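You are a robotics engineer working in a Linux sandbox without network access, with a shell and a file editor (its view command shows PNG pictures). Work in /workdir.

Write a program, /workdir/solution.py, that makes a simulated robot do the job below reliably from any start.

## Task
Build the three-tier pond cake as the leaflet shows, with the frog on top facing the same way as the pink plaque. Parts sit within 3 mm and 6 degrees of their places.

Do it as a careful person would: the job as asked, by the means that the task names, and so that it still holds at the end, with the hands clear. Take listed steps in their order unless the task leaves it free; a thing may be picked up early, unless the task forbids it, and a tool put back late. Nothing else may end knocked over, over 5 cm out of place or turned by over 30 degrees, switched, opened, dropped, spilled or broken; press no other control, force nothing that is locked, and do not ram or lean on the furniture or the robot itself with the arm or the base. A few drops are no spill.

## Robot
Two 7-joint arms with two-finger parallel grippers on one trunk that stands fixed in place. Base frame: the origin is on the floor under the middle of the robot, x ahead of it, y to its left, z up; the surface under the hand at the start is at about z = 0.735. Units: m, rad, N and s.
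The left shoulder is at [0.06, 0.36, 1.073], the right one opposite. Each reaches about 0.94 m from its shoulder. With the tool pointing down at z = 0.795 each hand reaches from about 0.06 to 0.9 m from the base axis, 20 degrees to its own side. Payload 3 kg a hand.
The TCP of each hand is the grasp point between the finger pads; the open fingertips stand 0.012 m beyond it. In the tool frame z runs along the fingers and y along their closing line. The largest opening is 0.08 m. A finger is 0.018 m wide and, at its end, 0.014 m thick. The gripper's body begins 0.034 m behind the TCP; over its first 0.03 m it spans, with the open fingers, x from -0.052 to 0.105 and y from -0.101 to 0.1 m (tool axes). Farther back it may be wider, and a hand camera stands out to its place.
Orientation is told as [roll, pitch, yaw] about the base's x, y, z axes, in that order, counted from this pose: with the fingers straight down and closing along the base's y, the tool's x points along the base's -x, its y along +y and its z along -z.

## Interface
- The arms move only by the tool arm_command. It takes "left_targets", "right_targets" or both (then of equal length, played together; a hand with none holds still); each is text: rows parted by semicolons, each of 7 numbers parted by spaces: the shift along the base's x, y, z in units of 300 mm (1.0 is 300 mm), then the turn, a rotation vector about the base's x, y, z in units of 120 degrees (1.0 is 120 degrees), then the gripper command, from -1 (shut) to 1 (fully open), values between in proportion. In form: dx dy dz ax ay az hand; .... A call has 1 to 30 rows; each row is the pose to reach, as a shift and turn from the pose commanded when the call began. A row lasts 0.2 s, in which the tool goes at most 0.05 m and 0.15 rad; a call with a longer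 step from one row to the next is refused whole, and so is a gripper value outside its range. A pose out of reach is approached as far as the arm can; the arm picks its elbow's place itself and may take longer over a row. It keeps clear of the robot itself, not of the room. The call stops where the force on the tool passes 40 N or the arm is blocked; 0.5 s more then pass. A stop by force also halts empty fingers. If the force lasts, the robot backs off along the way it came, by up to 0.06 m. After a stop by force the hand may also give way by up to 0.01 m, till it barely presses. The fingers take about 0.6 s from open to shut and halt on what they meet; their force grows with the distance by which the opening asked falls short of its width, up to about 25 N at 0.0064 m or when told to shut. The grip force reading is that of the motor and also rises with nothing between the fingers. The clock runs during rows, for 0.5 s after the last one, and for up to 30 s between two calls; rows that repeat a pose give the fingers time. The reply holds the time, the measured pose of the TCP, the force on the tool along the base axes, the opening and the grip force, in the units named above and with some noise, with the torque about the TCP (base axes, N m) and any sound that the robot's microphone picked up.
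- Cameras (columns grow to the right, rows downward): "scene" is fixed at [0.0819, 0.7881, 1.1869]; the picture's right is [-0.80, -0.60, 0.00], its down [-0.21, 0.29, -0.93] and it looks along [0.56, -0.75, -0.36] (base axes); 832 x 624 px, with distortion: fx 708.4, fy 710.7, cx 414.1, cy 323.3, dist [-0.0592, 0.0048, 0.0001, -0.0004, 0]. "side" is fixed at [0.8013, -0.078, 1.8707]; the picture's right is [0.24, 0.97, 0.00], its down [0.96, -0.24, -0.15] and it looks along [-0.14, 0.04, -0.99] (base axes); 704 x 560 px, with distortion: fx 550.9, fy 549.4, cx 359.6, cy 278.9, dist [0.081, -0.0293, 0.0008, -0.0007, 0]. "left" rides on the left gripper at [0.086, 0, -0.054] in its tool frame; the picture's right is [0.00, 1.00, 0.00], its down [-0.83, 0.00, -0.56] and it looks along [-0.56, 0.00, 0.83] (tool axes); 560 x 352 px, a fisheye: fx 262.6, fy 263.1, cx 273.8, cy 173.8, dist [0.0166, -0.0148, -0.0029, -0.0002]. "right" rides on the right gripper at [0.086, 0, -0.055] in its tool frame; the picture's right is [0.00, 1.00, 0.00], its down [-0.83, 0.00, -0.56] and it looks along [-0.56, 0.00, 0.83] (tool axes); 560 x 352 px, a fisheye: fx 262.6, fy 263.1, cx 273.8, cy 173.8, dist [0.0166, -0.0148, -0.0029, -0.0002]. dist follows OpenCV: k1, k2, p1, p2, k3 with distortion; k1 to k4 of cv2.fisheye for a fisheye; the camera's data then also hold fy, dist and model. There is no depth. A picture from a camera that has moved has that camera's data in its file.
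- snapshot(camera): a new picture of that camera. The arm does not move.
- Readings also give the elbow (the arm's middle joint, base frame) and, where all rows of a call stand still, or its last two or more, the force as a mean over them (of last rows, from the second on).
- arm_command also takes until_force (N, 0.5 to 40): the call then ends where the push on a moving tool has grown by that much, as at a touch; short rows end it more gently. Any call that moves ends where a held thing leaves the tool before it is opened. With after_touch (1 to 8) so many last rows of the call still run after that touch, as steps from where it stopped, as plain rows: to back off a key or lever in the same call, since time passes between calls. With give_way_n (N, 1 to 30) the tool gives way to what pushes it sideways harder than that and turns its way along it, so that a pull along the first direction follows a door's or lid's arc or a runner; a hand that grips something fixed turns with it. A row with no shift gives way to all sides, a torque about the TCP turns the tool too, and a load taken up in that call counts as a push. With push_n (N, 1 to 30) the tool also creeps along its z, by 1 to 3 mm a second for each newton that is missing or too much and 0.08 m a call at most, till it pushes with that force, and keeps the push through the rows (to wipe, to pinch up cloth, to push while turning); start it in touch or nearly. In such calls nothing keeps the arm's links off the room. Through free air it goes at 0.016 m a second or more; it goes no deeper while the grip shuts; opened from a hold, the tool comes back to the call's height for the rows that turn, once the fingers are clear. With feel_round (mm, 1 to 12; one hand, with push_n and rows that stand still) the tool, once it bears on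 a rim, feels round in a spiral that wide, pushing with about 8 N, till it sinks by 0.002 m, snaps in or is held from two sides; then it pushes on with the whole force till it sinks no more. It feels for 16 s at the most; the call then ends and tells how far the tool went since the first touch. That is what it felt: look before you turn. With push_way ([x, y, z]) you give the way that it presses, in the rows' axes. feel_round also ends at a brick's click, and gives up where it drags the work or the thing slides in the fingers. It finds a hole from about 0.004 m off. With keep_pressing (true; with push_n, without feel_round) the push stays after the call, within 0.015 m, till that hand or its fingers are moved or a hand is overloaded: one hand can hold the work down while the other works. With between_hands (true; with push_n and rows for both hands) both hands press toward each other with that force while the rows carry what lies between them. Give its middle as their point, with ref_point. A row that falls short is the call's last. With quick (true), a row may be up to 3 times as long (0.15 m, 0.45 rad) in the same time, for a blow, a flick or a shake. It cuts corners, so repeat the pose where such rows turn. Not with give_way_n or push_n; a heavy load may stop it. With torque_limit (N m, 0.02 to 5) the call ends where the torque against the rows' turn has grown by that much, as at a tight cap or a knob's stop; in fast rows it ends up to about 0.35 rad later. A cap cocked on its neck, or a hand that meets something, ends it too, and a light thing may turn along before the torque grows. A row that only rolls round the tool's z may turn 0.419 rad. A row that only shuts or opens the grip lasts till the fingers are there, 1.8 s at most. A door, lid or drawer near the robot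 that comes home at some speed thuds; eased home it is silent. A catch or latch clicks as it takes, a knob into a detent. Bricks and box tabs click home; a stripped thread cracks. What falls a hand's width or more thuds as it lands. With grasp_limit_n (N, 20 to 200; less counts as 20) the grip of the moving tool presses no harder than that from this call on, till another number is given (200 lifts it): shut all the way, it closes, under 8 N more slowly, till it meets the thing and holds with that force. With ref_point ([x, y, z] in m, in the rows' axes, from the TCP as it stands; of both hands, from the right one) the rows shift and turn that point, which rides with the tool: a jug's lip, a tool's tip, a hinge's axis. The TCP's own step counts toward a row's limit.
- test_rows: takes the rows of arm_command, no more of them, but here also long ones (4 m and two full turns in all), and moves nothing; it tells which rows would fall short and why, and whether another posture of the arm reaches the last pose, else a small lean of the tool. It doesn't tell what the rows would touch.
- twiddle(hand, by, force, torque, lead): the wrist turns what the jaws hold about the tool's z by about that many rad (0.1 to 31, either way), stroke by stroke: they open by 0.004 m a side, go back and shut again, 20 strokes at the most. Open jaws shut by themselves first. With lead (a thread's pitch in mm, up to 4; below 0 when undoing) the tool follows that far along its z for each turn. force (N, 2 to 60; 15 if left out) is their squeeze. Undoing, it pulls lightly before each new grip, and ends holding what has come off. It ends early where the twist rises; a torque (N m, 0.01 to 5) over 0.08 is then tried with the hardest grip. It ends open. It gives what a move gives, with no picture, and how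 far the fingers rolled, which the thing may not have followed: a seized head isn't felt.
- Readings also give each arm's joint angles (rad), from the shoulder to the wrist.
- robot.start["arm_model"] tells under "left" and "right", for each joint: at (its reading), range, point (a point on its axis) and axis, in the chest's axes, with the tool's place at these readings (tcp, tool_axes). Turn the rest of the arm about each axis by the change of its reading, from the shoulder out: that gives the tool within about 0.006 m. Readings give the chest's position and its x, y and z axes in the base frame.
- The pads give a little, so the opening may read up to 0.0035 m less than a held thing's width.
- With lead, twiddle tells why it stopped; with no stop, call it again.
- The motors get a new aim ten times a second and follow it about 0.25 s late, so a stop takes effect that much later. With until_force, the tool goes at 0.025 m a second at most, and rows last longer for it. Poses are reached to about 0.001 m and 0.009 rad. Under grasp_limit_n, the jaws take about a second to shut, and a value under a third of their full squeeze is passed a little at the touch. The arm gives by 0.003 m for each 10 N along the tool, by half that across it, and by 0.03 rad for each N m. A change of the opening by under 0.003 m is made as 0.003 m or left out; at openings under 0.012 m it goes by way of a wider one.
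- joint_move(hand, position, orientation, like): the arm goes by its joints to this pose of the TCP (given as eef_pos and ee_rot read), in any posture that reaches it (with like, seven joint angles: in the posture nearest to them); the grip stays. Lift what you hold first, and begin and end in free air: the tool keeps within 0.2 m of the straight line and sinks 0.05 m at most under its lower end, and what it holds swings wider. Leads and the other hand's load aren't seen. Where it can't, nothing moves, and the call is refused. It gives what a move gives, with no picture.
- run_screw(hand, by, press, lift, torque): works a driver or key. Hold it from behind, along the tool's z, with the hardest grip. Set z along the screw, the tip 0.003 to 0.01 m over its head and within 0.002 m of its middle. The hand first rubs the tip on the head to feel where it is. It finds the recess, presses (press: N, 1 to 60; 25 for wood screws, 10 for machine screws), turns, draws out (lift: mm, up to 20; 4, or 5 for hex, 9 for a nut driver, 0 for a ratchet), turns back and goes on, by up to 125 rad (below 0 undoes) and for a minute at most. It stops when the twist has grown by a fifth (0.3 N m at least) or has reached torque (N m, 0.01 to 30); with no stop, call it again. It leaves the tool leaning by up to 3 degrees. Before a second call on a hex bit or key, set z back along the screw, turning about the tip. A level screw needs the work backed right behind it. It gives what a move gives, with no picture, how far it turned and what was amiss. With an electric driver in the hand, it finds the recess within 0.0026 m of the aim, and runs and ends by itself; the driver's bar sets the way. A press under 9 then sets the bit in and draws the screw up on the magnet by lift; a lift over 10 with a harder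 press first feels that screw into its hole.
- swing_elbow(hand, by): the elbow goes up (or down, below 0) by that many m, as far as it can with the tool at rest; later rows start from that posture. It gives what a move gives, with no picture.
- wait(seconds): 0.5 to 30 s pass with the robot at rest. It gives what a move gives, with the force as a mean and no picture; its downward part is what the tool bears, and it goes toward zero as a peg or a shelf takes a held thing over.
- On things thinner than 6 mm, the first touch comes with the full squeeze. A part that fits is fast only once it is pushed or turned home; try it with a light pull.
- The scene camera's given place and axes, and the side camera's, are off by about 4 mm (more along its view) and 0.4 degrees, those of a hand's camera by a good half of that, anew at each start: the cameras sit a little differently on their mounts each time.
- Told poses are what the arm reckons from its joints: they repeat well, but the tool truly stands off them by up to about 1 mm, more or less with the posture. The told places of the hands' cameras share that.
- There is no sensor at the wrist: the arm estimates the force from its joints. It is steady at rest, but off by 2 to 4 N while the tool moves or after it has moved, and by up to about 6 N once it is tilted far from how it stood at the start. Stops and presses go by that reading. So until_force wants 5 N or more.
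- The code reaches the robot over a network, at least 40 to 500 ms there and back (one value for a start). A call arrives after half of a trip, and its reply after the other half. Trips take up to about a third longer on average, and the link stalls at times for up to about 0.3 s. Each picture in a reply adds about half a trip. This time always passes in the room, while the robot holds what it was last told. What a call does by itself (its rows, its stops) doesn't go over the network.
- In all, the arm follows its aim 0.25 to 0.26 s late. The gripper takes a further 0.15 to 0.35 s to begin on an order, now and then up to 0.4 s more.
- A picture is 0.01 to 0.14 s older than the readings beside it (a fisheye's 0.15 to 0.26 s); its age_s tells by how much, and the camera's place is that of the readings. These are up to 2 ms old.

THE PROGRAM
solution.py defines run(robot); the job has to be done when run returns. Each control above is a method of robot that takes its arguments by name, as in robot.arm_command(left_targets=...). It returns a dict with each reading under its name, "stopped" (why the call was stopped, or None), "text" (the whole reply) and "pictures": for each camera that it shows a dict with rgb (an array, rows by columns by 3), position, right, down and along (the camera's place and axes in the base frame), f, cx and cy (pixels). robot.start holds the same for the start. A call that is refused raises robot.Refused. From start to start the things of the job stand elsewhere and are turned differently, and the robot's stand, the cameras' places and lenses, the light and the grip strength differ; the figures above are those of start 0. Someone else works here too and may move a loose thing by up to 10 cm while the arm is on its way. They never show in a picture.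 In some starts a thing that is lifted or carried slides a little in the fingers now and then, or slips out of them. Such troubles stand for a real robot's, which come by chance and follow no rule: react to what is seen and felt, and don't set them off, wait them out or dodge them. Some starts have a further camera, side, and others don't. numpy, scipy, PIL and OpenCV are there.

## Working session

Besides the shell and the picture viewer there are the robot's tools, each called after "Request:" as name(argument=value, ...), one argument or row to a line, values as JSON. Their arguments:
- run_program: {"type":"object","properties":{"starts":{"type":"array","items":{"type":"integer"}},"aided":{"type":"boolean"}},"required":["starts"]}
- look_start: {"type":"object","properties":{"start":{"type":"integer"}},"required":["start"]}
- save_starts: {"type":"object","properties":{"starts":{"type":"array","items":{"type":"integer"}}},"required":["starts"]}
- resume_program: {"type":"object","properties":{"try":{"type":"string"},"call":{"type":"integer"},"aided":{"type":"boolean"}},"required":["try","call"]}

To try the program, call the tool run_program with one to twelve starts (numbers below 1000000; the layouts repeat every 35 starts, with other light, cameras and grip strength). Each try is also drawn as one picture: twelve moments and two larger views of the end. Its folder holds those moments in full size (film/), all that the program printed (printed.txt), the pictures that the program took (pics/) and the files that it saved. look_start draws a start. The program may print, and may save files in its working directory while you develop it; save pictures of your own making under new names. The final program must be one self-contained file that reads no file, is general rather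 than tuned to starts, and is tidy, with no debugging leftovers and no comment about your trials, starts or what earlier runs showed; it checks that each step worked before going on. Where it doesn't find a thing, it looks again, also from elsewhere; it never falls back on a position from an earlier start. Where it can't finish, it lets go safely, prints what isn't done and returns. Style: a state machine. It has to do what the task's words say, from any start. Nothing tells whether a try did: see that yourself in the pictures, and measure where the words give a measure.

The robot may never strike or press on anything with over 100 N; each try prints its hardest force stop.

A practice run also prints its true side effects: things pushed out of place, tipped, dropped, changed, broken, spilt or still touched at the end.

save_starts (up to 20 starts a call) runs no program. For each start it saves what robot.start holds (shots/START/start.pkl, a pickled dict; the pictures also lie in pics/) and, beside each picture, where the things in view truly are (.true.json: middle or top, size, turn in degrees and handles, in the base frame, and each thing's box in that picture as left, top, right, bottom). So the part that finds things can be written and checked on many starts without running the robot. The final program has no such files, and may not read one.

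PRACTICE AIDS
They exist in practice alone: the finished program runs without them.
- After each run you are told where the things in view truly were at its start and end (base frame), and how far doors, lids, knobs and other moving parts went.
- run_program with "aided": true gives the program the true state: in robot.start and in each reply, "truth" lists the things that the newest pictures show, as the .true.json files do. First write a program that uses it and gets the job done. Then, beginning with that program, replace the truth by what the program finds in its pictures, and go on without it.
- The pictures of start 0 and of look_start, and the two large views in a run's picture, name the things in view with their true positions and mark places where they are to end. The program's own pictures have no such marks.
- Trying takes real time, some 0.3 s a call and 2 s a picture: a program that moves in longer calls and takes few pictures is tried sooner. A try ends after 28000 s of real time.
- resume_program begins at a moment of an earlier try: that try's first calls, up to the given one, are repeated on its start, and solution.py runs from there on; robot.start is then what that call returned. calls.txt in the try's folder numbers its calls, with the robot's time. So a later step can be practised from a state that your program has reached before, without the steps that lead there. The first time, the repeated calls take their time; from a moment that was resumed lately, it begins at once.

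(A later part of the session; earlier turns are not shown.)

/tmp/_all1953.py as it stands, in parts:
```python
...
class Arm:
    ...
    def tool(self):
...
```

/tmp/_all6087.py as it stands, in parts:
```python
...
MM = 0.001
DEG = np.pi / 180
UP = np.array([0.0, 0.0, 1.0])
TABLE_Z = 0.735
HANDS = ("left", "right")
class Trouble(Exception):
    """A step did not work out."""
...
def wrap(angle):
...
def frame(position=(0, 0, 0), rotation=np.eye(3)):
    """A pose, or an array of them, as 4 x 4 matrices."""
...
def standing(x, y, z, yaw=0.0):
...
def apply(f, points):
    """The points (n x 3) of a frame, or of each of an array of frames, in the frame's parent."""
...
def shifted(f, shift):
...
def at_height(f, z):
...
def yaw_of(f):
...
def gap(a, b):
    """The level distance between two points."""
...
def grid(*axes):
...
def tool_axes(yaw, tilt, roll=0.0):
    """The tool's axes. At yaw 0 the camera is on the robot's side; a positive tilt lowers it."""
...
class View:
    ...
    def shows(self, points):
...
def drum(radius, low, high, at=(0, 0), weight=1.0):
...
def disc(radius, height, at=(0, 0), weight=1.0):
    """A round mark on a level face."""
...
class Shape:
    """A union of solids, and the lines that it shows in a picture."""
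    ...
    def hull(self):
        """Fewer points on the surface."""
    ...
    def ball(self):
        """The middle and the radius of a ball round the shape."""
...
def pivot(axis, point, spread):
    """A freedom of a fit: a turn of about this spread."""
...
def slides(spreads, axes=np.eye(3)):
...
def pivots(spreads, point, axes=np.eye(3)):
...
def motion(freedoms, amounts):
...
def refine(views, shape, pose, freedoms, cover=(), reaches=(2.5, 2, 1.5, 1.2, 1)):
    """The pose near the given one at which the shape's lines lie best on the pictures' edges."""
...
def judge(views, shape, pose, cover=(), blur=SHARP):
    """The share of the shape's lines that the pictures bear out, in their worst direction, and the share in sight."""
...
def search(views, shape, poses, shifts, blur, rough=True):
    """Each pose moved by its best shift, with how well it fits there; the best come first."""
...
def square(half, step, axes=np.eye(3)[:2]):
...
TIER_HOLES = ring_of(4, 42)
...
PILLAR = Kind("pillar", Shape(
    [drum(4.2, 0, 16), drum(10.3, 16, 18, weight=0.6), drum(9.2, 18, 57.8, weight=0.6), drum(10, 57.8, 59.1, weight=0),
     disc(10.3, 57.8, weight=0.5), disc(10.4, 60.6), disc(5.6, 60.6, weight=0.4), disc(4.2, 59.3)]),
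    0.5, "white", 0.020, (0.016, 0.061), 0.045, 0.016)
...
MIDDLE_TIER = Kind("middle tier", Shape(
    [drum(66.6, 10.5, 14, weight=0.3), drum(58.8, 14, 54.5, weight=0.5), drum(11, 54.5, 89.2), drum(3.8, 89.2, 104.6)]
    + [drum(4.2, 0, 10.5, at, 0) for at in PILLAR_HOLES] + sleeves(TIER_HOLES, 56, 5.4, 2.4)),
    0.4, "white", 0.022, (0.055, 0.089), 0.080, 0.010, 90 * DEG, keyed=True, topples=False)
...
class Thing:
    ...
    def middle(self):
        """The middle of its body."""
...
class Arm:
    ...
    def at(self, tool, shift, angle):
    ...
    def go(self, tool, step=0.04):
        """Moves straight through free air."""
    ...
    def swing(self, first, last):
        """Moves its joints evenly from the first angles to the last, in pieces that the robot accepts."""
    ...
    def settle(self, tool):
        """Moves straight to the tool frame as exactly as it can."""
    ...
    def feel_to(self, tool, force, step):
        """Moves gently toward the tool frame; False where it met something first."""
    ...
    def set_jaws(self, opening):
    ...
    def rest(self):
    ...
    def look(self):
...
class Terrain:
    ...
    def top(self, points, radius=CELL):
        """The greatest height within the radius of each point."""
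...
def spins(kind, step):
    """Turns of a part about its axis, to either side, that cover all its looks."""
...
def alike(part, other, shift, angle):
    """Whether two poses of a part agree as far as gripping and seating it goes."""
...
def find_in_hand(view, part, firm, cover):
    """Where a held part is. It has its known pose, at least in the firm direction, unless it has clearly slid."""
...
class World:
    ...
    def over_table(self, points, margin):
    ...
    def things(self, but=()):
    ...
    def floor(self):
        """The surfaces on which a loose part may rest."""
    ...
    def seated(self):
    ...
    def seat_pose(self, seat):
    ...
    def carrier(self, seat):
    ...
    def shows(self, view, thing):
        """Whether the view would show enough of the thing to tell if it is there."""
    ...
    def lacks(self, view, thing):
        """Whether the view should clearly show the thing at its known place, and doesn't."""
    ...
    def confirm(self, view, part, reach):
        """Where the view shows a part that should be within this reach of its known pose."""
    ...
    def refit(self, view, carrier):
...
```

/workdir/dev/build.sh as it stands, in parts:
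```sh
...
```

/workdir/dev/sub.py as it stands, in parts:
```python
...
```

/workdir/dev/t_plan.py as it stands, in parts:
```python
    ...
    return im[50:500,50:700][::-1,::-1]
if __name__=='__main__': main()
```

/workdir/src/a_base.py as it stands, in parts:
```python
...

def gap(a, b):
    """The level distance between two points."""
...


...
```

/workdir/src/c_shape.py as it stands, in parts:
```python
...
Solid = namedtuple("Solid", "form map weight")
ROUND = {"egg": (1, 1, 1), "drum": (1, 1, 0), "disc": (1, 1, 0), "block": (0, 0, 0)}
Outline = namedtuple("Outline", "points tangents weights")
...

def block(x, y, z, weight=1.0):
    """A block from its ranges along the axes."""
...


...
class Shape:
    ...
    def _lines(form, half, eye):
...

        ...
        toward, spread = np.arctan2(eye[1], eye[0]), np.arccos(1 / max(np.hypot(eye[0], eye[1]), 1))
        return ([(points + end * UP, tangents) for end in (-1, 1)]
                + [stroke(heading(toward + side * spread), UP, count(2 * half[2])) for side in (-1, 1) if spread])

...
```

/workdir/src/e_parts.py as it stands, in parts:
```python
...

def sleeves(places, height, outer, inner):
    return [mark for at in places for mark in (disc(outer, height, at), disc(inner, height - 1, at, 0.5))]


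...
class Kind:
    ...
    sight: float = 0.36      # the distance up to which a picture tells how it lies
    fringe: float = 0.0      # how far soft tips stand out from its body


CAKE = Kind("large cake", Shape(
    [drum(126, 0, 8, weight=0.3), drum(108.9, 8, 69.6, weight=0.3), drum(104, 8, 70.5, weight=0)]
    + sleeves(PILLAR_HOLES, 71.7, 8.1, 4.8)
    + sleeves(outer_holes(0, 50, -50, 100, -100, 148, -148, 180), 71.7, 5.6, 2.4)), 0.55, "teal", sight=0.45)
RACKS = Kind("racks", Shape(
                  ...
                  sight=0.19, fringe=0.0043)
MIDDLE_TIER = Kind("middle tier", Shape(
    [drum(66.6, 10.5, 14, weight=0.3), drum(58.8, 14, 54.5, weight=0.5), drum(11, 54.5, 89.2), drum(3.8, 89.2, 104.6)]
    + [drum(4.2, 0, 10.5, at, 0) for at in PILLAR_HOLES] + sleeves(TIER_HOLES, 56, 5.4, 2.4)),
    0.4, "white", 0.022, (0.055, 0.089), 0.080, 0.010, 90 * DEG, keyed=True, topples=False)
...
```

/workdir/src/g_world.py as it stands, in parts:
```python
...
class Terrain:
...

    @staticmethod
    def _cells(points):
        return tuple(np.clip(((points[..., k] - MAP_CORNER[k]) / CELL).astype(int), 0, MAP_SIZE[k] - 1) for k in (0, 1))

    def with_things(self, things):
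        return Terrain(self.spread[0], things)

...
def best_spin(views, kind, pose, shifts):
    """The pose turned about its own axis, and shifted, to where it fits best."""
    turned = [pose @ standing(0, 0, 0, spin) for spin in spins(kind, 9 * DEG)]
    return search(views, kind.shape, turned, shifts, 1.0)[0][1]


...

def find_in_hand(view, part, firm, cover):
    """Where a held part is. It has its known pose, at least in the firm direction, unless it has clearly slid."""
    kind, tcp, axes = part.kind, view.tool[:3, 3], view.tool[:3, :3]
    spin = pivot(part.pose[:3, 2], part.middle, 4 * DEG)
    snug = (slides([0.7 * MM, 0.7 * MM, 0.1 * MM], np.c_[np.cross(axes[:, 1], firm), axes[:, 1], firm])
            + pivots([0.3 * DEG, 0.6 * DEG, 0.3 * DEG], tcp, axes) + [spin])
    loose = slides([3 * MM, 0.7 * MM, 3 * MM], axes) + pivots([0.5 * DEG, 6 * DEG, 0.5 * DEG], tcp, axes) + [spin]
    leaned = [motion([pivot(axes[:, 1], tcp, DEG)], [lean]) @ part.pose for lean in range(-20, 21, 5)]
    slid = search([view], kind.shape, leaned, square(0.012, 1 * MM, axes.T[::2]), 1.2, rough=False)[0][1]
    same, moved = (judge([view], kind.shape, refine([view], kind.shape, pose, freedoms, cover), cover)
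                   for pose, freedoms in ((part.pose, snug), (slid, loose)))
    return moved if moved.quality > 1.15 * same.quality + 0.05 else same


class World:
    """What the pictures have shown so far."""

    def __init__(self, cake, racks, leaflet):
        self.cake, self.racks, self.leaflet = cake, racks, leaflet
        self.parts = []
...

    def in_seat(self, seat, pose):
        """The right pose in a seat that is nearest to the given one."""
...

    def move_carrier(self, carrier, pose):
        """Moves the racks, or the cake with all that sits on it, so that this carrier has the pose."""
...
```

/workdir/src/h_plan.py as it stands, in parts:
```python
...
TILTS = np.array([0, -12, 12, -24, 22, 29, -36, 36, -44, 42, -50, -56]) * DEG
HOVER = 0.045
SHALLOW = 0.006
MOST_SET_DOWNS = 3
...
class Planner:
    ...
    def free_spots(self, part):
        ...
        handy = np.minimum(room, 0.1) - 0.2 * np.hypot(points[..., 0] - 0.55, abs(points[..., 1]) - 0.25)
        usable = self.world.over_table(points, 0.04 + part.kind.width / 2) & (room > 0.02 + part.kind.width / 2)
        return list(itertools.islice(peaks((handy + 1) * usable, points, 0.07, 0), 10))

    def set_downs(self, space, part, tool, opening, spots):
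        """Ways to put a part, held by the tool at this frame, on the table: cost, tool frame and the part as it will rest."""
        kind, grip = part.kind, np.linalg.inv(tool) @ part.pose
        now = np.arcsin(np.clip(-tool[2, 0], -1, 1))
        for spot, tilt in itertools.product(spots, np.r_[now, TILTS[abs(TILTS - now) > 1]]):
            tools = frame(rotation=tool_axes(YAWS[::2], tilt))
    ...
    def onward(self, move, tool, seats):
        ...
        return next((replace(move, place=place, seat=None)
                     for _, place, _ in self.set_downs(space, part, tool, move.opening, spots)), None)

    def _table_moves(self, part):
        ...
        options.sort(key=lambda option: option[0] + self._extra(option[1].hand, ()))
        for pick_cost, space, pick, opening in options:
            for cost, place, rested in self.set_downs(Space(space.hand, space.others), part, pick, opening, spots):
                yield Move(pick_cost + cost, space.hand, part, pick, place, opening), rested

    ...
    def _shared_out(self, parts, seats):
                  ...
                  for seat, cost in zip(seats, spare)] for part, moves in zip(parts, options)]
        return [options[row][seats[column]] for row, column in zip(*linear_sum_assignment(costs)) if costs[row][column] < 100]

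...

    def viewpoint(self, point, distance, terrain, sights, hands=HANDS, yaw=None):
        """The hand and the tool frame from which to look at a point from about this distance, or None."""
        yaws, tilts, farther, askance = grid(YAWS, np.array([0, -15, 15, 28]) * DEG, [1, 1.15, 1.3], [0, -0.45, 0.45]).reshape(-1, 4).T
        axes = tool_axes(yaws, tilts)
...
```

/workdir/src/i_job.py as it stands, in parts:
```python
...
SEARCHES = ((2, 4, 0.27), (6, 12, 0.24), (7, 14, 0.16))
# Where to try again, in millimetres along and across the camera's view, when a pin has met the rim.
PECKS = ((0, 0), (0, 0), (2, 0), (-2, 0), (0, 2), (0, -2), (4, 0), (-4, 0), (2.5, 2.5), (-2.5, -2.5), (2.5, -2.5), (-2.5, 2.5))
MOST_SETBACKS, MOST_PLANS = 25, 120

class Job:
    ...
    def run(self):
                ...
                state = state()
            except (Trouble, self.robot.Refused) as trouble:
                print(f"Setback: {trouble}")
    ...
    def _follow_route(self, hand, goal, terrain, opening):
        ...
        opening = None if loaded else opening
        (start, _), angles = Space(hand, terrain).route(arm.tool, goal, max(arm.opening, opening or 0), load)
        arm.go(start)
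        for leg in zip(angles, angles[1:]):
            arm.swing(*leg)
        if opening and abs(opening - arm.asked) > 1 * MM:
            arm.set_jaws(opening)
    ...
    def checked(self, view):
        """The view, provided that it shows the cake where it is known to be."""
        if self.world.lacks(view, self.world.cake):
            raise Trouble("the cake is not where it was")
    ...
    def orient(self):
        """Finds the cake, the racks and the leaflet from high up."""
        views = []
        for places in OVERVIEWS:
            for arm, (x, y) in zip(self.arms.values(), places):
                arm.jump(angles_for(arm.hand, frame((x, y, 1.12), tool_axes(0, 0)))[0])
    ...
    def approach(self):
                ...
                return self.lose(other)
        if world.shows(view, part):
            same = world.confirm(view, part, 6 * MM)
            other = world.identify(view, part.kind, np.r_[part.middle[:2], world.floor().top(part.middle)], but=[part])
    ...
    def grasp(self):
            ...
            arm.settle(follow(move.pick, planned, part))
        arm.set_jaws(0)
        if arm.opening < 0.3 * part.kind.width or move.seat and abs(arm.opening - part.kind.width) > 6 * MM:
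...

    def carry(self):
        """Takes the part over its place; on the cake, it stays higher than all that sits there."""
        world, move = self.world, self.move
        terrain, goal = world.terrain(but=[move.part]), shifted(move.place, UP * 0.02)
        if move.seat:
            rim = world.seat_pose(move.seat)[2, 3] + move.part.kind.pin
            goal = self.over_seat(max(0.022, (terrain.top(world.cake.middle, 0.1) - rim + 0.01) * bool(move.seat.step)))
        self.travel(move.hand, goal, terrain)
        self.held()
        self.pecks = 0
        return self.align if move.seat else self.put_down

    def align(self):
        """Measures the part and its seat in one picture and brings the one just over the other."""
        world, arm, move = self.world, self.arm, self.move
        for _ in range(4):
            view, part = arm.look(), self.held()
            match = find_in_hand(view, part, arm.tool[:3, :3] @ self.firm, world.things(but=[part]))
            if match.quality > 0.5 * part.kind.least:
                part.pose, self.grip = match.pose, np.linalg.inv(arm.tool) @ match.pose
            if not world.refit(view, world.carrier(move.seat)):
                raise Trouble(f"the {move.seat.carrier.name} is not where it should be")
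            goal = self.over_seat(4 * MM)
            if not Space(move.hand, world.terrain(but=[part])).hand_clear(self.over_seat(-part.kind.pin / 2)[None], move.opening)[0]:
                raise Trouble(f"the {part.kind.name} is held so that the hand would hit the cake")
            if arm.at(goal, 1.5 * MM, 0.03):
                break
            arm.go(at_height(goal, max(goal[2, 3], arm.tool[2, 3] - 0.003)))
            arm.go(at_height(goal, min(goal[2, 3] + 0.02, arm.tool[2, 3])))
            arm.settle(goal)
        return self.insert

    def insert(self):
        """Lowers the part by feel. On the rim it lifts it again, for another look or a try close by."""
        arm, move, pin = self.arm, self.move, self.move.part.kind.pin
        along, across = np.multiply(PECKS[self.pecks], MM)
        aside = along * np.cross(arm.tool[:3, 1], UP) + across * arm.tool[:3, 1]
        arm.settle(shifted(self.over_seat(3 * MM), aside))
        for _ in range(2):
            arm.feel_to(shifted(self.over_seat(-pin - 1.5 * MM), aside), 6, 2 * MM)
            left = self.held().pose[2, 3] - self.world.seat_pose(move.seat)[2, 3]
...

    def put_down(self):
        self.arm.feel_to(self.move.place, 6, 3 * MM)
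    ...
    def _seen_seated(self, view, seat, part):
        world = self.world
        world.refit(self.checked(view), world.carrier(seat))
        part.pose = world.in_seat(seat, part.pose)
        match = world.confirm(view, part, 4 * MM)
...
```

View /workdir/pics/tmp.png

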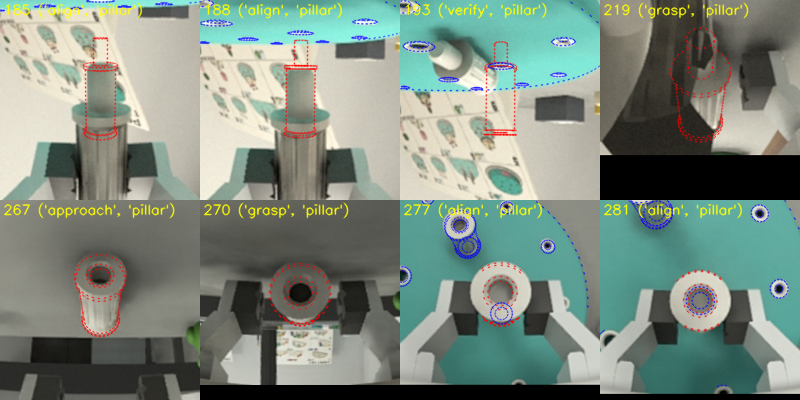

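```bash
cd /workdir && cat > dev/stat.py <<'E'
import sys,re,glob
# per carried part: the in-hand corrections and the pecks
for d in sorted(glob.glob(f'/workdir/runs/{sys.argv[1]}_start*')):
    cur=None; out=[]
    def flush():
        if cur and (cur['p'] or cur['big'] or cur['left']>1.5): out.append(f"{cur['c']}:{cur['k']} t{cur['t']} {' '.join(cur['big'][:3])} P{cur['p']}"+(f" L{cur['left']}" if cur['left']>1.5 else ''))
    for l in open(d+'/trace.txt'):
        m=re.match(r'\[(\d+) .*approach (.*) (left|right) cost.* tilt (\S+)/(\S+) ->',l)
        if m: flush(); cur=dict(c=m[1],k=''.join(w[:4] for w in m[2].split()),t=m[5],big=[],p=0,left=0)
        m=re.match(r' *find_in_hand q (\S+) shown \S+ d \[.*\] foot \[(.*)\] lean (\S+) spin (\S+)',l)
        if m:
            f=sum(float(x)**2 for x in m[2].split(','))**.5
            if f>2: cur['big'].append(f"(q{m[1]} f{f:.0f} l{float(m[3]):.0f})")
        m=re.match(r' *left (\S+) pecks (\d+)',l)
        if m: cur['p']=max(cur['p'],int(m[2])); cur['left']=float(m[1])
    flush(); print(d.split('start')[1],'; '.join(out))
E
python dev/stat.py 017; export OPENBLAS_NUM_THREADS=1; python - <<'E'
import sys; sys.path.insert(0,'dev')
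from common import *
V,L=run_views('017_start26'); v=V[277]; p=v.part
for lean in (-12,-9,-6,-3,0,3,6,9):
    ax=v.tool[:3,:3]; tcp=v.tool[:3,3]
    pose=motion([pivot(ax[:,1],tcp,DEG)],[lean])@p.pose
    pose=refine([v],PILLAR.shape,pose,slides([2*MM,2*MM,2*MM]))
    print(lean,'%.2f'%judge([v],PILLAR.shape,pose).quality,np.round((apply(pose,UP[None]*0.045)[0]-apply(p.pose,UP[None]*0.045)[0])*1000,1),end=' | ')
E
```

```text
12 123:pill t-0  P1; 321:pinklily t-0  P1; 515:frog t-12 (q0.63 f5 l2) P0
15 204:bulr t-0 (q1.00 f16 l2) P0; 324:pinklily t-0 (q0.67 f4 l1) P1; 437:whitlily t-0 (q0.73 f5 l0) P0; 458:smaltier t29  P7
2 452:smaltier t-0  P3
26 173:pill t66 (q0.47 f13 l8) P0; 262:pill t-61 (q1.47 f10 l9) P12 L22.1; 462:pill t40 (q0.38 f8 l10) P0; 593:bulr t-36 (q0.77 f30 l21) P1
27 86:pill t46 (q0.75 f2 l4) P3; 118:pill t12  P0 L5.6; 306:pinklily t-68  P0 L2.3; 349:pinklily t22  P7
33 117:pill t66 (q0.82 f4 l3) P0; 236:pill t46 (q0.71 f4 l6) P3; 266:pill t29  P2 L1.6; 439:yelllily t-12  P3; 488:yelllily t-0  P3; 624:smaltier t-0 (q0.50 f3 l1) P0
5 78:pill t46 (q0.61 f3 l6) P0; 162:bulr t-0 (q0.82 f9 l1) P0; 307:pinklily t-12 (q0.72 f5 l1) P1
7 131:pill t-0  P3; 291:yelllily t-12  P1; 315:yelllily t-0 (q0.74 f5 l0) P0; 374:middtier t29  P12 L14.6
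-12 0.92 [-0.8 -1.9 -0.1] | -9 1.03 [-0.6 -1.5  0.6] | -6 1.03 [-0.2 -0.8 -0.1] | -3 1.08 [ 0.2 -0.  -0.7] | 0 1.29 [ 0.6  0.7 -1.3] | 3 1.45 [ 0.9  1.3 -1. ] | 6 1.47 [ 1.2  2.  -1.1] | 9 -0.01 [-0.9 -0.1 -4.7] | 
```

```bash
cd /workdir && export OPENBLAS_NUM_THREADS=1; cat > dev/t_tier.py <<'E'
from common import *
import glob
def variant(wo,wi,ri=2.4,hi=55,ro=5.4):
    base=MIDDLE_TIER.shape.solids[:8]
    return Shape(base+[m for at in TIER_HOLES for m in (disc(ro,56,at,wo),disc(ri,hi,at,wi))])
try: data=pickle.load(open('/tmp/tier.pkl','rb'))
except Exception:
    data=[]
    for d in sorted(glob.glob('runs/017_*'))+['runs/015_start0']:
        s=int(d.split('start')[1]); V,L=run_views(d[5:]); T=[t for t in load_truth(s) if 'middle' in t['name']][0]
        for c,v in V.items():
            if v.tag[1]=='middle tier' and v.tag[0] in('approach','grasp') and gap(v.part.middle,T['centre'])<0.01:
                data.append((s,c,v,T))
    pickle.dump(data,open('/tmp/tier.pkl','wb'))
if __name__=='__main__':
  for name,sh in dict(now=variant(1,.5),a=variant(0.3,2),b=variant(0,2),c=variant(0.01,2,2.6,56),d=variant(.5,2,2.6,56)).items():
    out=[]
    for s,c,v,T in data:
        k=replace(MIDDLE_TIER,shape=sh); W=world_of(v); p=Thing(k,v.part.pose); W.parts.remove(v.part)
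        m=W.confirm(v,p,4*MM); e=(yaw_of(m.pose)/DEG-T['yaw']+45)%90-45
        d=(m.pose[:3,3]-T['centre']); al=d@np.cross(v.tool[:3,1],UP)*1000
        out.append(f"{e:.1f}/{al:.1f}")
    print(name,' '.join(out))
  print([(s,v.tag[0][0]) for s,c,v,T in data])
E
python dev/t_tier.py
```

```text
now 0.0/-0.7 -0.1/-0.6 -0.2/-0.0 -0.2/-0.1 0.2/-0.6 0.2/-0.4 -0.3/-0.5 -0.5/-0.5 -0.4/-0.6 -0.2/-0.8 -0.3/-1.3 0.2/-1.0 0.1/-0.0 -35.5/2.3 2.6/0.3 2.7/-0.6 4.9/2.0 -0.5/0.2 -0.4/-0.1
a 0.0/-0.6 0.0/-0.6 -0.3/-0.0 0.1/-0.1 0.2/-0.6 0.1/-0.4 -0.3/-0.5 -0.4/-0.5 -0.3/-0.6 -0.1/-0.8 0.8/-1.4 0.2/-1.0 0.1/-0.1 -0.9/2.3 0.3/0.5 0.2/-0.6 3.0/2.1 -0.5/0.2 -0.3/-0.1
b 0.0/-0.6 0.0/-0.6 -0.3/0.0 0.2/-0.0 0.2/-0.6 0.1/-0.4 -0.2/-0.5 -0.3/-0.5 -0.3/-0.6 -0.0/-0.7 0.8/-1.3 0.2/-1.0 0.2/-0.0 -0.9/2.4 0.3/0.5 0.2/-0.6 2.7/2.1 -0.5/0.2 -0.2/-0.1
c -0.1/-0.7 -0.3/-0.6 -0.3/-0.1 -1.0/0.0 0.2/-0.7 0.6/-0.4 -0.4/-0.5 -1.4/-0.5 -0.5/-0.7 -0.6/-0.7 -0.9/-1.1 -1.2/-1.1 2.2/0.0 -0.6/1.8 -0.1/0.1 3.2/-0.5 2.2/1.6 -0.8/0.2 -0.9/-0.0
d -0.0/-0.7 -0.2/-0.6 -0.3/-0.1 -0.4/-0.0 0.2/-0.8 0.3/-0.4 -0.3/-0.6 -1.1/-0.5 -0.4/-0.7 -0.4/-0.7 -0.5/-1.6 -0.6/-1.1 2.4/0.1 0.8/1.8 0.0/0.2 3.1/-0.6 2.8/1.5 -0.6/0.1 -0.6/-0.1
[(12, 'a'), (12, 'g'), (15, 'a'), (15, 'g'), (2, 'a'), (2, 'g'), (27, 'a'), (27, 'g'), (33, 'a'), (33, 'g'), (5, 'a'), (5, 'g'), (7, 'a'), (7, 'g'), (7, 'a'), (7, 'a'), (7, 'g'), (0, 'a'), (0, 'g')]
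```

```bash
cd /workdir && export OPENBLAS_NUM_THREADS=1; PYTHONPATH=dev python - <<'X'
from sub import *
sub(C,'ROUND = {"egg": (1, 1, 1), "drum": (1, 1, 0),','ROUND = {"egg": (1, 1, 1), "drum": (1, 1, 0), "tier": (1, 1, 0),')
sub(C,'''        return ([(points + end * UP, tangents) for end in (-1, 1)]
''','''        crisp = (points @ eye < 1) | (form == "drum")
        return ([(points - UP, tangents), (points[crisp] + UP, tangents[crisp])]
''')
sub(C,'''def block(x, y, z''','''def tier(radius, low, high, weight):
    """A drum whose upper edge is rounded off, so that it shows only against what lies behind it."""
    return drum(radius, low, high, weight=weight)._replace(form="tier")


def block(x, y, z''')
X
python - <<'E'
import sys; sys.path.insert(0,'dev'); sys.argv=['x']
from t_tier import *
def variant(r,h,w,wo=0.3,wi=2):
    base=list(MIDDLE_TIER.shape.solids[:8]); base[1]=tier(r,14,h,w)
    return Shape(base+[m for at in TIER_HOLES for m in (disc(5.4,56,at,wo),disc(2.4,55,at,wi))])
for name,sh in dict(a=variant(58.8,54.5,.5),b=variant(58.8,54.5,.2)).items():
    out=[]
    for s,c,v,T in data:
        k=replace(MIDDLE_TIER,shape=sh); W=world_of(v); p=Thing(k,v.part.pose); W.parts.remove(v.part)
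        m=W.confirm(v,p,4*MM); e=(yaw_of(m.pose)/DEG-T['yaw']+45)%90-45
        d=(m.pose[:3,3]-T['centre']); al=d@np.cross(v.tool[:3,1],UP)*1000
        out.append(f"{e:.1f}/{al:.1f}/{m.quality:.1f}")
    print(name,' '.join(out))
s,c,v,T=data[16]
p=standing(*T['centre'][:2],TABLE_Z,T['yaw']*DEG)
sheet([draw(v,[(variant(58.8,54.5,.5),p)],p[:3,3]+UP*0.055,150,2)[60:470]],'tmp.png',1)
E
```

```text
a 0.0/-0.6/0.8 0.0/-0.6/0.8 -0.2/0.1/0.9 0.2/0.1/0.8 0.2/-0.6/0.9 0.2/-0.4/0.8 -0.3/-0.5/0.9 -0.4/-0.4/0.8 -0.3/-0.7/0.8 -0.1/-0.7/0.8 0.4/-2.2/0.5 0.2/0.1/0.6 0.1/0.1/0.8 -0.8/2.1/0.5 0.2/0.9/0.7 2.2/0.3/0.6 3.7/1.6/0.5 -0.5/0.2/0.9 -0.3/0.0/0.8
b -0.0/-0.6/0.7 -0.2/-0.7/0.7 -0.3/0.1/0.8 0.2/0.1/0.8 0.2/-0.6/0.8 0.3/-0.4/0.7 -0.3/-0.5/0.8 -0.4/-0.5/0.8 -0.3/-0.7/0.8 -0.1/-0.7/0.8 0.4/-2.2/0.6 -0.9/-0.0/0.6 0.1/-0.1/0.8 -0.4/1.9/0.6 0.1/1.0/0.7 2.5/0.4/0.5 3.7/1.5/0.6 -0.6/0.2/0.8 -0.4/-0.0/0.8
```

View /workdir/pics/tmp.png

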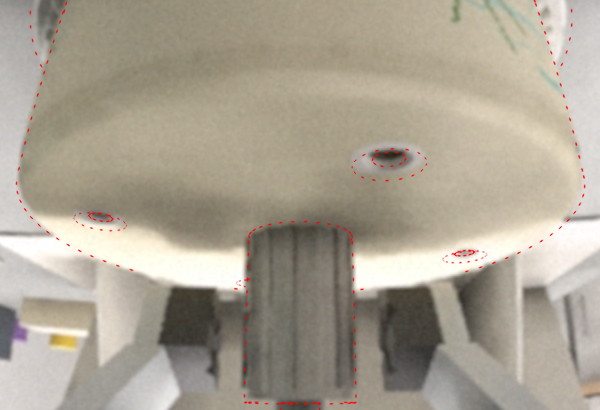

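```bash
cd /workdir && export OPENBLAS_NUM_THREADS=1; PYTHONPATH=dev python - <<'X'
from sub import *
sub(C,' "tier": (1, 1, 0),','')
sub(C,'''        crisp = (points @ eye < 1) | (form == "drum")
        return ([(points - UP, tangents), (points[crisp] + UP, tangents[crisp])]
''','''        return ([(points + end * UP, tangents) for end in (-1, 1)]
''')
sub(C,'''def tier(radius, low, high, weight):
    """A drum whose upper edge is rounded off, so that it shows only against what lies behind it."""
    return drum(radius, low, high, weight=weight)._replace(form="tier")


''','')
sub(E,'''def sleeves(places, height, outer, inner):
    return [mark for at in places for mark in (disc(outer, height, at), disc(inner, height - 1, at, 0.5))]''',
'''def sleeves(places, height, outer, inner, weights=(1, 0.5)):
    return [mark for at in places for mark in (disc(outer, height, at, weights[0]), disc(inner, height - 1, at, weights[1]))]''')
sub(E,'sleeves(TIER_HOLES, 56, 5.4, 2.4)','sleeves(TIER_HOLES, 56.3, 5.2, 2.4, (0.2, 2))')
sub(G,'''    turned = [pose @ standing(0, 0, 0, spin) for spin in spins(kind, 9 * DEG)]
    return search(views, kind.shape, turned, shifts, 1.0)[0][1]
''','''    for turns in [spins(kind, 5 * DEG), np.arange(-4, 5) * DEG] if kind.keyed else [spins(kind, 9 * DEG)]:
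        pose = search(views, kind.shape, [pose @ standing(0, 0, 0, spin) for spin in turns], shifts, 1.0, not kind.keyed)[0][1]
    return pose
''')
s=open(G).read(); a=s.index('def find_in_hand'); b=s.index('class World')
s=s[:a]+'''def find_in_hand(view, part, firm, cover):
    """Where a held part is: as it was taken (sure in the firm direction), else slid, else slid and swung in the jaws."""
    kind, tcp, axes = part.kind, view.tool[:3, 3], view.tool[:3, :3]
    stiff = pivots([0.3 * DEG, 0.6 * DEG, 0.3 * DEG], tcp, axes) + [pivot(part.pose[:3, 2], part.middle, 4 * DEG)]
    snug = slides([0.7 * MM, 0.7 * MM, 0.1 * MM], np.c_[np.cross(axes[:, 1], firm), axes[:, 1], firm]) + stiff
    slid = slides([3 * MM, 0.7 * MM, 3 * MM], axes) + stiff
    best = None
    for leans, reach, freedoms in (([0], 0, snug), ([0], 0.018, slid), (range(-24, 25, 4), 0.012, slid + [pivot(axes[:, 1], tcp, 4 * DEG)])):
        poses = [motion([pivot(axes[:, 1], tcp, DEG)], [lean]) @ part.pose for lean in leans]
        pose = search([view], kind.shape, poses, square(reach, 1 * MM, axes.T[::2]), 1.2, rough=False)[0][1]
        if kind.keyed:
            turned = [pose @ standing(0, 0, 0, spin) for spin in np.arange(-10, 11) * DEG]
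            pose = search([view], kind.shape, turned, square(0, 1), 1.0, rough=False)[0][1]
        match = judge([view], kind.shape, refine([view], kind.shape, pose, freedoms, cover), cover)
        best = match if not best or match.quality > 1.15 * best.quality + 0.05 else best
    return best


'''+s[b:]
open(G,'w').write(s)
X
python - <<'E'
import sys; sys.path.insert(0,'dev'); sys.argv=['x']
from t_tier import *
out=[];t=time.time()
for s,c,v,T in data:
    W=world_of(v); p=Thing(MIDDLE_TIER,v.part.pose); W.parts.remove(v.part)
    m=W.confirm(v,p,4*MM); e=(yaw_of(m.pose)/DEG-T['yaw']+45)%90-45
    d=(m.pose[:3,3]-T['centre']); al=d@np.cross(v.tool[:3,1],UP)*1000
    out.append(f"{e:.1f}/{al:.1f}/{m.quality:.1f}")
print(' '.join(out),time.time()-t)
def hand(run,cs):
    V,L=run_views(run)
    for c in cs:
        v=V[c] if c in V else V[min(k for k in V if k>c and V[k].tag[0]=='align')]; p=v.part; t=time.time()
        m=find_in_hand(v,p,v.tool[:3,:3]@v.state['firm'],[x for x in v.things if x is not p])
        print(run,c,p.kind.name,'q%.2f'%m.quality,np.round((m.pose-p.pose)[:3,3]*1000,1),'lean %.1f spin %.1f'%(np.degrees(np.arccos(min(1,m.pose[:3,2]@p.pose[:3,2]))),yaw_of(np.linalg.inv(p.pose)@m.pose)/DEG),'%.1fs'%(time.time()-t))
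hand('017_start7',[388]); hand('017_start26',[277,594]); hand('017_start15',[205,459]); hand('017_start5',[79,163]); hand('017_start33',[237])
E
```

```text
0.0/-0.7/0.8 0.0/-0.6/0.8 -0.3/-0.0/0.9 0.2/-0.1/0.8 0.2/-0.7/0.9 0.2/-0.4/0.8 -0.3/-0.5/0.9 -0.5/-0.5/0.8 -0.3/-0.7/0.9 -0.0/-0.8/0.8 -1.0/-1.3/0.5 0.1/-1.1/0.7 0.2/-0.2/0.8 -1.3/2.1/0.5 0.2/0.4/0.7 0.2/-0.7/0.7 3.2/1.9/0.5 -0.6/0.2/0.9 -0.2/-0.2/0.8 3.9315006732940674
017_start7 388 middle tier q0.48 [-0.3  0.7 -0.1] lean 0.7 spin -4.5 0.5s
017_start26 277 pillar q1.41 [ 1.1  1.7 -1.3] lean 1.1 spin -0.1 0.1s
017_start26 594 bulrush q0.96 [0.  0.1 0. ] lean 0.2 spin -0.0 0.1s
017_start15 205 bulrush q1.02 [  0.1   0.2 -18.2] lean 0.2 spin -0.0 0.2s
017_start15 459 small tier q0.70 [ 1.2  0.4 -0.1] lean 0.8 spin 0.0 0.1s
017_start5 79 pillar q0.60 [ 2.6  1.9 -0.8] lean 6.2 spin -1.2 0.2s
017_start5 163 bulrush q0.80 [-0.1  0.5 -9.5] lean 0.3 spin 0.1 0.1s
017_start33 237 pillar q0.69 [-0.3 -2.1  0.1] lean 0.3 spin 0.2 0.2s
```

```bash
cd /workdir && export OPENBLAS_NUM_THREADS=1; PYTHONPATH=dev python - <<'X'
from sub import *
sub(E,'''    fringe: float = 0.0      # how far soft tips stand out from its body
''','''    fringe: float = 0.0      # how far soft tips stand out from its body

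    @property
    def footprint(self):
        """The radius that it takes up on the table, however it rests."""
        return self.shape.ball[1] if self.topples else np.hypot(*self.shape.hull[:, :2].T).max()
''')
sub(H,'''self.world.over_table(points, 0.04 + part.kind.width / 2) & (room > 0.02 + part.kind.width / 2)''',
 '''self.world.over_table(points, 0.025 + part.kind.footprint) & (room > 0.008 + part.kind.footprint)''')
sub(H,'''    def set_downs(self, space, part, tool, opening, spots):
        """Ways to put a part, held by the tool at this frame, on the table: cost, tool frame and the part as it will rest."""
        kind, grip = part.kind, np.linalg.inv(tool) @ part.pose
        now = np.arcsin(np.clip(-tool[2, 0], -1, 1))
        for spot, tilt in itertools.product(spots, np.r_[now, TILTS[abs(TILTS - now) > 1]]):''','''    @staticmethod
    def set_downs(space, kind, grip, opening, spots):
        """Ways to put a part, held like this, on the table: cost, tool frame and the part as it will rest."""
        upright = np.arctan2(-grip[0, 2], -grip[2, 2])
        tilts = wrap(upright + np.arange(4) * np.pi / 2) if abs(grip[1, 2]) < 0.9 else TILTS[:3]
        for spot, tilt in itertools.product(spots, sorted(tilts[abs(tilts) < 70 * DEG], key=abs)):''')
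sub(H,'''self.set_downs(Space(space.hand, space.others), part, pick, opening, spots):''','''self.set_downs(Space(space.hand, space.others), part.kind, grip, opening, spots):''')
sub(H,'''        for pick_cost, space, pick, opening in options:
''','''        for pick_cost, space, pick, opening in options:
            grip = np.linalg.inv(pick) @ part.pose
''')
sub(H,'self.set_downs(space, part, tool, move.opening, spots)','self.set_downs(space, part.kind, np.linalg.inv(hold), move.opening, spots)')
sub(H,'''        return [options[row][seats[column]] for row, column in zip(*linear_sum_assignment(costs)) if costs[row][column] < 100]''',
'''        pairs = zip(*linear_sum_assignment(np.reshape(costs, (len(parts), len(seats)))))
        return [options[row][seats[column]] for row, column in pairs if costs[row][column] < 100]''')
sub(H,'''hands=HANDS, yaw=None):''','''hands=HANDS, yaw=None, tilts=VIEW_TILTS):''')
sub(H,'grid(YAWS, np.array([0, -15, 15, 28]) * DEG, [1','grid(YAWS, tilts, [1')
sub(H,'HOVER = 0.045\n','VIEW_TILTS = np.array([0, -15, 15, 28]) * DEG\nHOVER = 0.045\n')
sub(A,'''def gap(a, b):''','''def tilt_of(tool):
    return np.arctan2(-tool[2, 0], -tool[2, 2])


def gap(a, b):''')
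sub(G,'''    def move_carrier(self''','''    def find_again(self, view, part):
        """Where the view shows a part that may have rolled or toppled since it was last seen."""
        same = self.confirm(view, part, 6 * MM)
        other = self.identify(view, part.kind, np.r_[part.middle[:2], self.floor().top(part.middle)], but=[part])
        return other if other.quality > same.quality * 1.15 else same

    def move_carrier(self''')
sub(G,'''    def in_seat(self, seat, pose):''','''    def rim(self, seat):
        """The height at which a part's foot meets its seat."""
        return self.seat_pose(seat)[2, 3] + seat.kind.pin

    def in_seat(self, seat, pose):''')
s=open(J).read()
a=s.index('# Where to try again'); b=s.index('MOST_SETBACKS, MOST_PLANS')
s=s[:a]+'''# Where to try again when a pin has met the rim: millimetres along and across the camera's view.
PECKS = ((0, 0), (0, 0), (-2, 0), (2, 0), (-4, 0), (0, 2), (0, -2), (4, 0), (-2.5, 2.5), (-2.5, -2.5), (2.5, 2.5), (2.5, -2.5))
# The middle tier has four feet, so that its turn (in degrees) is tried as well.
TIER_PECKS = ((0, 0, 0), *((*at, spin) for at in PECKS[1:4] + PECKS[5:7] for spin in (0, -2.5, 2.5)), (0, 0, -5), (0, 0, 5))
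'''+s[b:]
a=s.index('        if world.shows(view, part):\n            same'); b=s.index('        arm.set_jaws(0)')
s=s[:a]+'''        views = [view] if world.shows(view, part) else self.look_at(part.middle, 0.15, but=[part])
        match = views and world.find_again(views[0], part)
        if not match or match.quality < 0.8 * part.kind.least:
            return self.lose(part)
        part.pose = match.pose
        if not alike(part, planned, 5 * MM, 10 * DEG):
            return self.plan
        move.pick = follow(move.pick, planned, part)
        return self.grasp

    def grasp(self):
        """Lowers the open jaws round the part, looks once more and shuts them."""
        world, arm, move, part = self.world, self.arms[self.move.hand], self.move, self.move.part
        self.travel(move.hand, shifted(move.pick, UP * HOVER), world.terrain(), move.opening)
        if not arm.feel_to(move.pick, 9, 5 * MM):
            raise Trouble(f"the hand met something on its way down to the {part.kind.name}")
        arm.settle(move.pick)
        view = arm.look()
        if world.shows(view, part):
            match = world.confirm(view, part, 4 * MM)
            seen = Thing(part.kind, match.pose)
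            if match.quality < 0.6 * part.kind.least or not alike(seen, part, 6 * MM, 15 * DEG):
                raise Trouble(f"the {part.kind.name} is not between the fingers")
            if not alike(seen, part, 2.5 * MM, 6 * DEG):
                arm.settle(follow(move.pick, part, seen))
                part.pose = seen.pose
'''+s[b:]
a=s.index('    def carry(self):'); b=s.index('    def put_down(self):')
s=s[:a]+'''    def carry(self):
        """Takes the part over its place: higher than all that sits on the cake, with the camera looking down on the seat."""
        world, move = self.world, self.move
        terrain, goal = world.terrain(but=[move.part]), shifted(move.place, UP * 0.02)
        if move.seat:
            rim, eye = world.rim(move.seat), apply(self.over_seat(0), CAMERA[None])[0, 2]
            tallest = terrain.top(world.cake.middle, 0.1) if move.seat.step else rim
            goal = self.over_seat(max(0.022, tallest + 0.01 - rim, rim + 2 * GRAZING - eye))
        self.travel(move.hand, goal, terrain)
        self.held()
        self.pecks = 0
        return self.align if move.seat else self.put_down

    def align(self):
        """Measures the part and its seat in one picture and brings the one just over the other."""
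        world, arm, move = self.world, self.arm, self.move
        for _ in range(4):
            view, part = arm.look(), self.held()
            match = find_in_hand(view, part, arm.tool[:3, :3] @ self.firm, world.things(but=[part]))
            if match.quality > 0.5 * part.kind.least:
                part.pose, self.grip = match.pose, np.linalg.inv(arm.tool) @ match.pose
            if view.eye[2] > world.rim(move.seat) + GRAZING and not world.refit(view, world.carrier(move.seat)):
                raise Trouble(f"the {move.seat.carrier.name} is not where it should be")
            goal = self.over_seat(4 * MM)
            if not Space(move.hand, world.terrain(but=[part])).hand_clear(self.over_seat(-part.kind.pin / 2)[None], move.opening)[0]:
                raise Trouble(f"the {part.kind.name} is held so that the hand would hit the cake")
            if arm.at(goal, 1.5 * MM, 0.03):
                break
            arm.go(at_height(goal, max(goal[2, 3], arm.tool[2, 3] - 0.003)))
            arm.go(at_height(goal, min(goal[2, 3] + 0.02, arm.tool[2, 3])))
            arm.settle(goal)
        return self.insert

    def insert(self):
        """Lowers the part by feel. On the rim it lifts it again, for another look or a try close by."""
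        arm, move, pin = self.arm, self.move, self.move.part.kind.pin
        pecks = TIER_PECKS if move.part.kind is MIDDLE_TIER else [(*at, 0) for at in PECKS]
        (along, across, spin), seat = pecks[self.pecks], self.world.seat_pose(move.seat)[:3, 3]
        aside = (along * np.cross(arm.tool[:3, 1], UP) + across * arm.tool[:3, 1]) * MM
        nudge = standing(*seat + aside, spin * DEG) @ frame(-seat)
        arm.settle(nudge @ self.over_seat(3 * MM))
        for _ in range(2):
            arm.feel_to(nudge @ self.over_seat(-pin - 1.5 * MM), 6, 2 * MM)
            left = self.held().pose[2, 3] - seat[2]
            if not 1.5 * MM < left < pin - 2 * MM:
                break
        if left < pin / 2:
            return self.release
        self.pecks += 1
        if abs(left - pin) > 2 * MM:
            self.grip = np.linalg.inv(arm.tool) @ shifted(move.part.pose, UP * (pin - left))
            self.firm = arm.tool[2, :3]
        arm.go(shifted(arm.tool, UP * 5 * MM))
        if self.pecks == len(pecks):
            raise Trouble(f"the {move.part.kind.name} does not go into its seat")
        return self.align if self.pecks % 7 == 1 else self.insert

'''+s[b:]
open(J,'w').write(s)
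sub(J,'MOST_SETBACKS, MOST_PLANS =','# A camera less than this far over a surface does not show the holes in it.\nGRAZING = 0.025\nMOST_SETBACKS, MOST_PLANS =')
sub(J,'''        world.refit(self.checked(view), world.carrier(seat))
''','''        if self.checked(view).eye[2] > world.rim(seat) + GRAZING:
            world.refit(view, world.carrier(seat))
''')
sub(J,'''        if self.world.lacks(view, self.world.cake):''','''        if view.eye[2] > self.world.rim(self.world.seats[0]) + GRAZING and self.world.lacks(view, self.world.cake):''')
sub(J,'''        (start, _), angles = Space(hand, terrain).route(arm.tool, goal, max(arm.opening, opening or 0), load)
        arm.go(start)
        for leg in zip(angles, angles[1:]):
            arm.swing(*leg)
''','''        if not arm.at(goal, 0.01, 0.2):
            (start, _), angles = Space(hand, terrain).route(arm.tool, goal, max(arm.opening, opening or 0), load)
            arm.go(start)
            for leg in zip(angles, angles[1:]):
                arm.swing(*leg)
''')
sub(J,'''        views = []
        for yaw in (None, 0):
            views += self.look_at(cake.pose[:3, 3] + UP * 0.1, 0.3, but=world.seated(), yaw=yaw, hands=[self.arm.hand])''','''        views, tilts = [], [tilt_of(self.arm.tool)] if any(not part.kind.topples for part in self.carried) else VIEW_TILTS
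        for yaw in (yaw_of(self.arm.tool) + np.pi, yaw_of(self.arm.tool) + np.pi / 2):
            views += self.look_at(cake.middle + UP * 0.1, 0.3, but=world.seated(), hands=[self.arm.hand], yaw=yaw, tilts=tilts)''')
sub(J,'except (Trouble, self.robot.Refused) as','except (Trouble, ValueError, self.robot.Refused) as')
X
python - <<'E'
import sys; sys.path.insert(0,'dev')
from common import *
for t in (0,20,-40):
    T=frame(rotation=tool_axes(0.3,t*DEG)); g=np.linalg.inv(T); print(tilt_of(T)/DEG, np.arctan2(-g[0,2],-g[2,2])/DEG)
E
(N=260 python dev/t_plan.py 0 2 33 > /tmp/a.txt 2>&1 &  N=260 python dev/t_plan.py 0 26 27 >/tmp/b.txt 2>&1; wait); cat /tmp/a.txt /tmp/b.txt
```

```text
-0.0 0.0
20.0 20.0
-40.0 -39.99999999999999
2 0 21 moves 28s (routes 3) pink lily ax-0 r t-0/0 c2.1 TABLE; pink lily ax0 r t-36/54 c1.4; white lily ax1 r t-0/-0 c2.6
33 0 23 moves 28s (routes 3) RESCUE step 2; lily pad ax1 l t-24/-24 c1.9 TABLE; pillar ax0 l t-0/-0 c1.4 TABLE; pillar ax0 l t-24/66 c1.4; pillar ax1 l t-36/-36 c3.7; pink lily ax-0 r t-12/-12 c2.7 TABLE; pink lily ax0 l t-24/66 c1.1
26 0 24 moves 47s (routes 3) pillar ax-0 l t-12/-12 c0.6 TABLE; pillar ax0 l t-24/66 c2.2; white lily ax-1 r t-44/-44 c4.2 TABLE; white lily ax-1 r t-12/-12 c0.4 TABLE; white lily ax-1 r t-12/-12 c0.4 TABLE; white lily ax-1 r t-12/-12 c0.4 TABLE; white lily ax-1 r t-12/-12 c0.4 TABLE; whi
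27 0 23 moves 37s (routes 3) pillar ax-0 l t-44/46 c1.6; pink lily ax-1 r t-24/-24 c4.4 TABLE; pink lily ax-1 l t-0/-0 c0.6 TABLE; pink lily ax-1 l t-0/-0 c0.6 TABLE; pink lily ax-1 l t-0/-0 c0.6 TABLE; pink lily ax-1 l t-0/-0 c0.6 TABLE; pink lily ax-1 l t-0/-0 c0.6 TABLE; lily pad ax1 l
```

```bash
cd /workdir && export OPENBLAS_NUM_THREADS=1; PYTHONPATH=dev python - <<'X'
from sub import *
sub(H,'''        tilts = wrap(upright + np.arange(4) * np.pi / 2) if abs(grip[1, 2]) < 0.9 else TILTS[:3]
        for spot, tilt in itertools.product(spots, sorted(tilts[abs(tilts) < 70 * DEG], key=abs)):''','''        tilts = wrap(upright + np.array([0, 90, -90, 77, -77, 103, -103, 180]) * DEG) if abs(grip[1, 2]) < 0.9 else TILTS[:3]
        for spot, tilt in itertools.product(spots, tilts[abs(tilts) < 70 * DEG]):''')
X
(N=360 python dev/t_plan.py 0 26 2 > /tmp/a.txt 2>&1 &  N=360 python dev/t_plan.py 0 27 >/tmp/b.txt 2>&1; wait); cat /tmp/a.txt /tmp/b.txt; dev/build.sh dev/trace.py
```

```text
26 0 23 moves 30s (routes 3) pillar ax-0 l t-12/-12 c1.2 TABLE; pillar ax0 l t-24/66 c2.3; white lily ax-1 r t-44/-44 c4.2 TABLE; white lily ax-1 r t29/-48 c2.0 TABLE; white lily ax0 r t-24/66 c1.0
2 0 21 moves 29s (routes 3) pink lily ax-0 r t-0/-13 c1.1 TABLE; pink lily ax0 r t-36/54 c1.3; white lily ax1 r t-0/-0 c2.6
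pillar ax-0 l t-44/46 c1.6 [521. 107. 745.] [703. -42. 836.]
pillar ax1 l t12/12 c0.4 [835. 246. 774.] [ 701. -109.  836.]
pillar ax1 l t-12/-12 c0.2 [514. 243. 774.] [640. -49. 836.]
pillar ax1 l t-0/-0 c0.1 [782. 259. 774.] [ 641. -109.  836.]
bulrush ax1 r t-0/-0 c0.2 [ 749. -396.  801.] [745. -31. 854.]
bulrush ax1 r t-0/-0 c0.0 [ 749. -332.  801.] [759. -78. 854.]
bulrush ax1 r t-0/-0 c0.1 [ 750. -461.  801.] [ 746. -125.  854.]
pink lily ax1 r t-36/-36 c1.9 [ 717. -557.  762.] [685.   8. 826.]
pink lily ax-1 r t-24/-24 c4.4 TABLE [ 683. -557.  747.] [501. 353. 752.]
pink lily ax-1 l t-50/27 c2.7 TABLE [501. 353. 746.] [503. 265. 752.]
pink lily ax0 r t22/-68 c2.2 [501. 261. 748.] [ 689. -168.  826.]
pink lily ax1 r t22/22 c1.0 [ 799. -551.  762.] [583. -80. 826.]
yellow lily ax1 r t-36/-36 c1.0 [ 532. -559.  762.] [614. -12. 826.]
yellow lily ax1 r t-12/-12 c0.2 [ 562. -349.  762.] [ 615. -147.  826.]
middle tier ax1 l t-0/-0 c0.2 [766. 146. 807.] [671. -79. 922.]
white lily ax1 l t-0/-0 c0.8 [507. -53. 762.] [629. -79. 917.]
white lily ax1 r t-12/-12 c0.5 [ 549. -253.  762.] [ 671. -121.  917.]
white lily ax1 r t-12/-12 c0.3 [ 526. -429.  762.] [670. -37. 917.]
white lily ax1 r t-12/-12 c0.2 [ 513. -341.  762.] [713. -78. 917.]
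small tier ax1 l t-24/-24 c0.9 [639. 366. 753.] [671. -79. 957.]
lily pad ax1 l t-12/-12 c0.3 [664. 269. 743.] [671. -79. 983.]
frog ax1 l t-0/-0 c0.3 [ 497. -153.  755.] [ 671.  -79. 1001.]
27 0 22 moves 26s (routes 3) pillar ax-0 l t-44/46 c1.6; pink lily ax-1 r t-24/-24 c4.4 TABLE; pink lily ax-1 l t-50/27 c2.7 TABLE; pink lily ax0 r t22/-68 c2.2; via23
2159 solution.py
```

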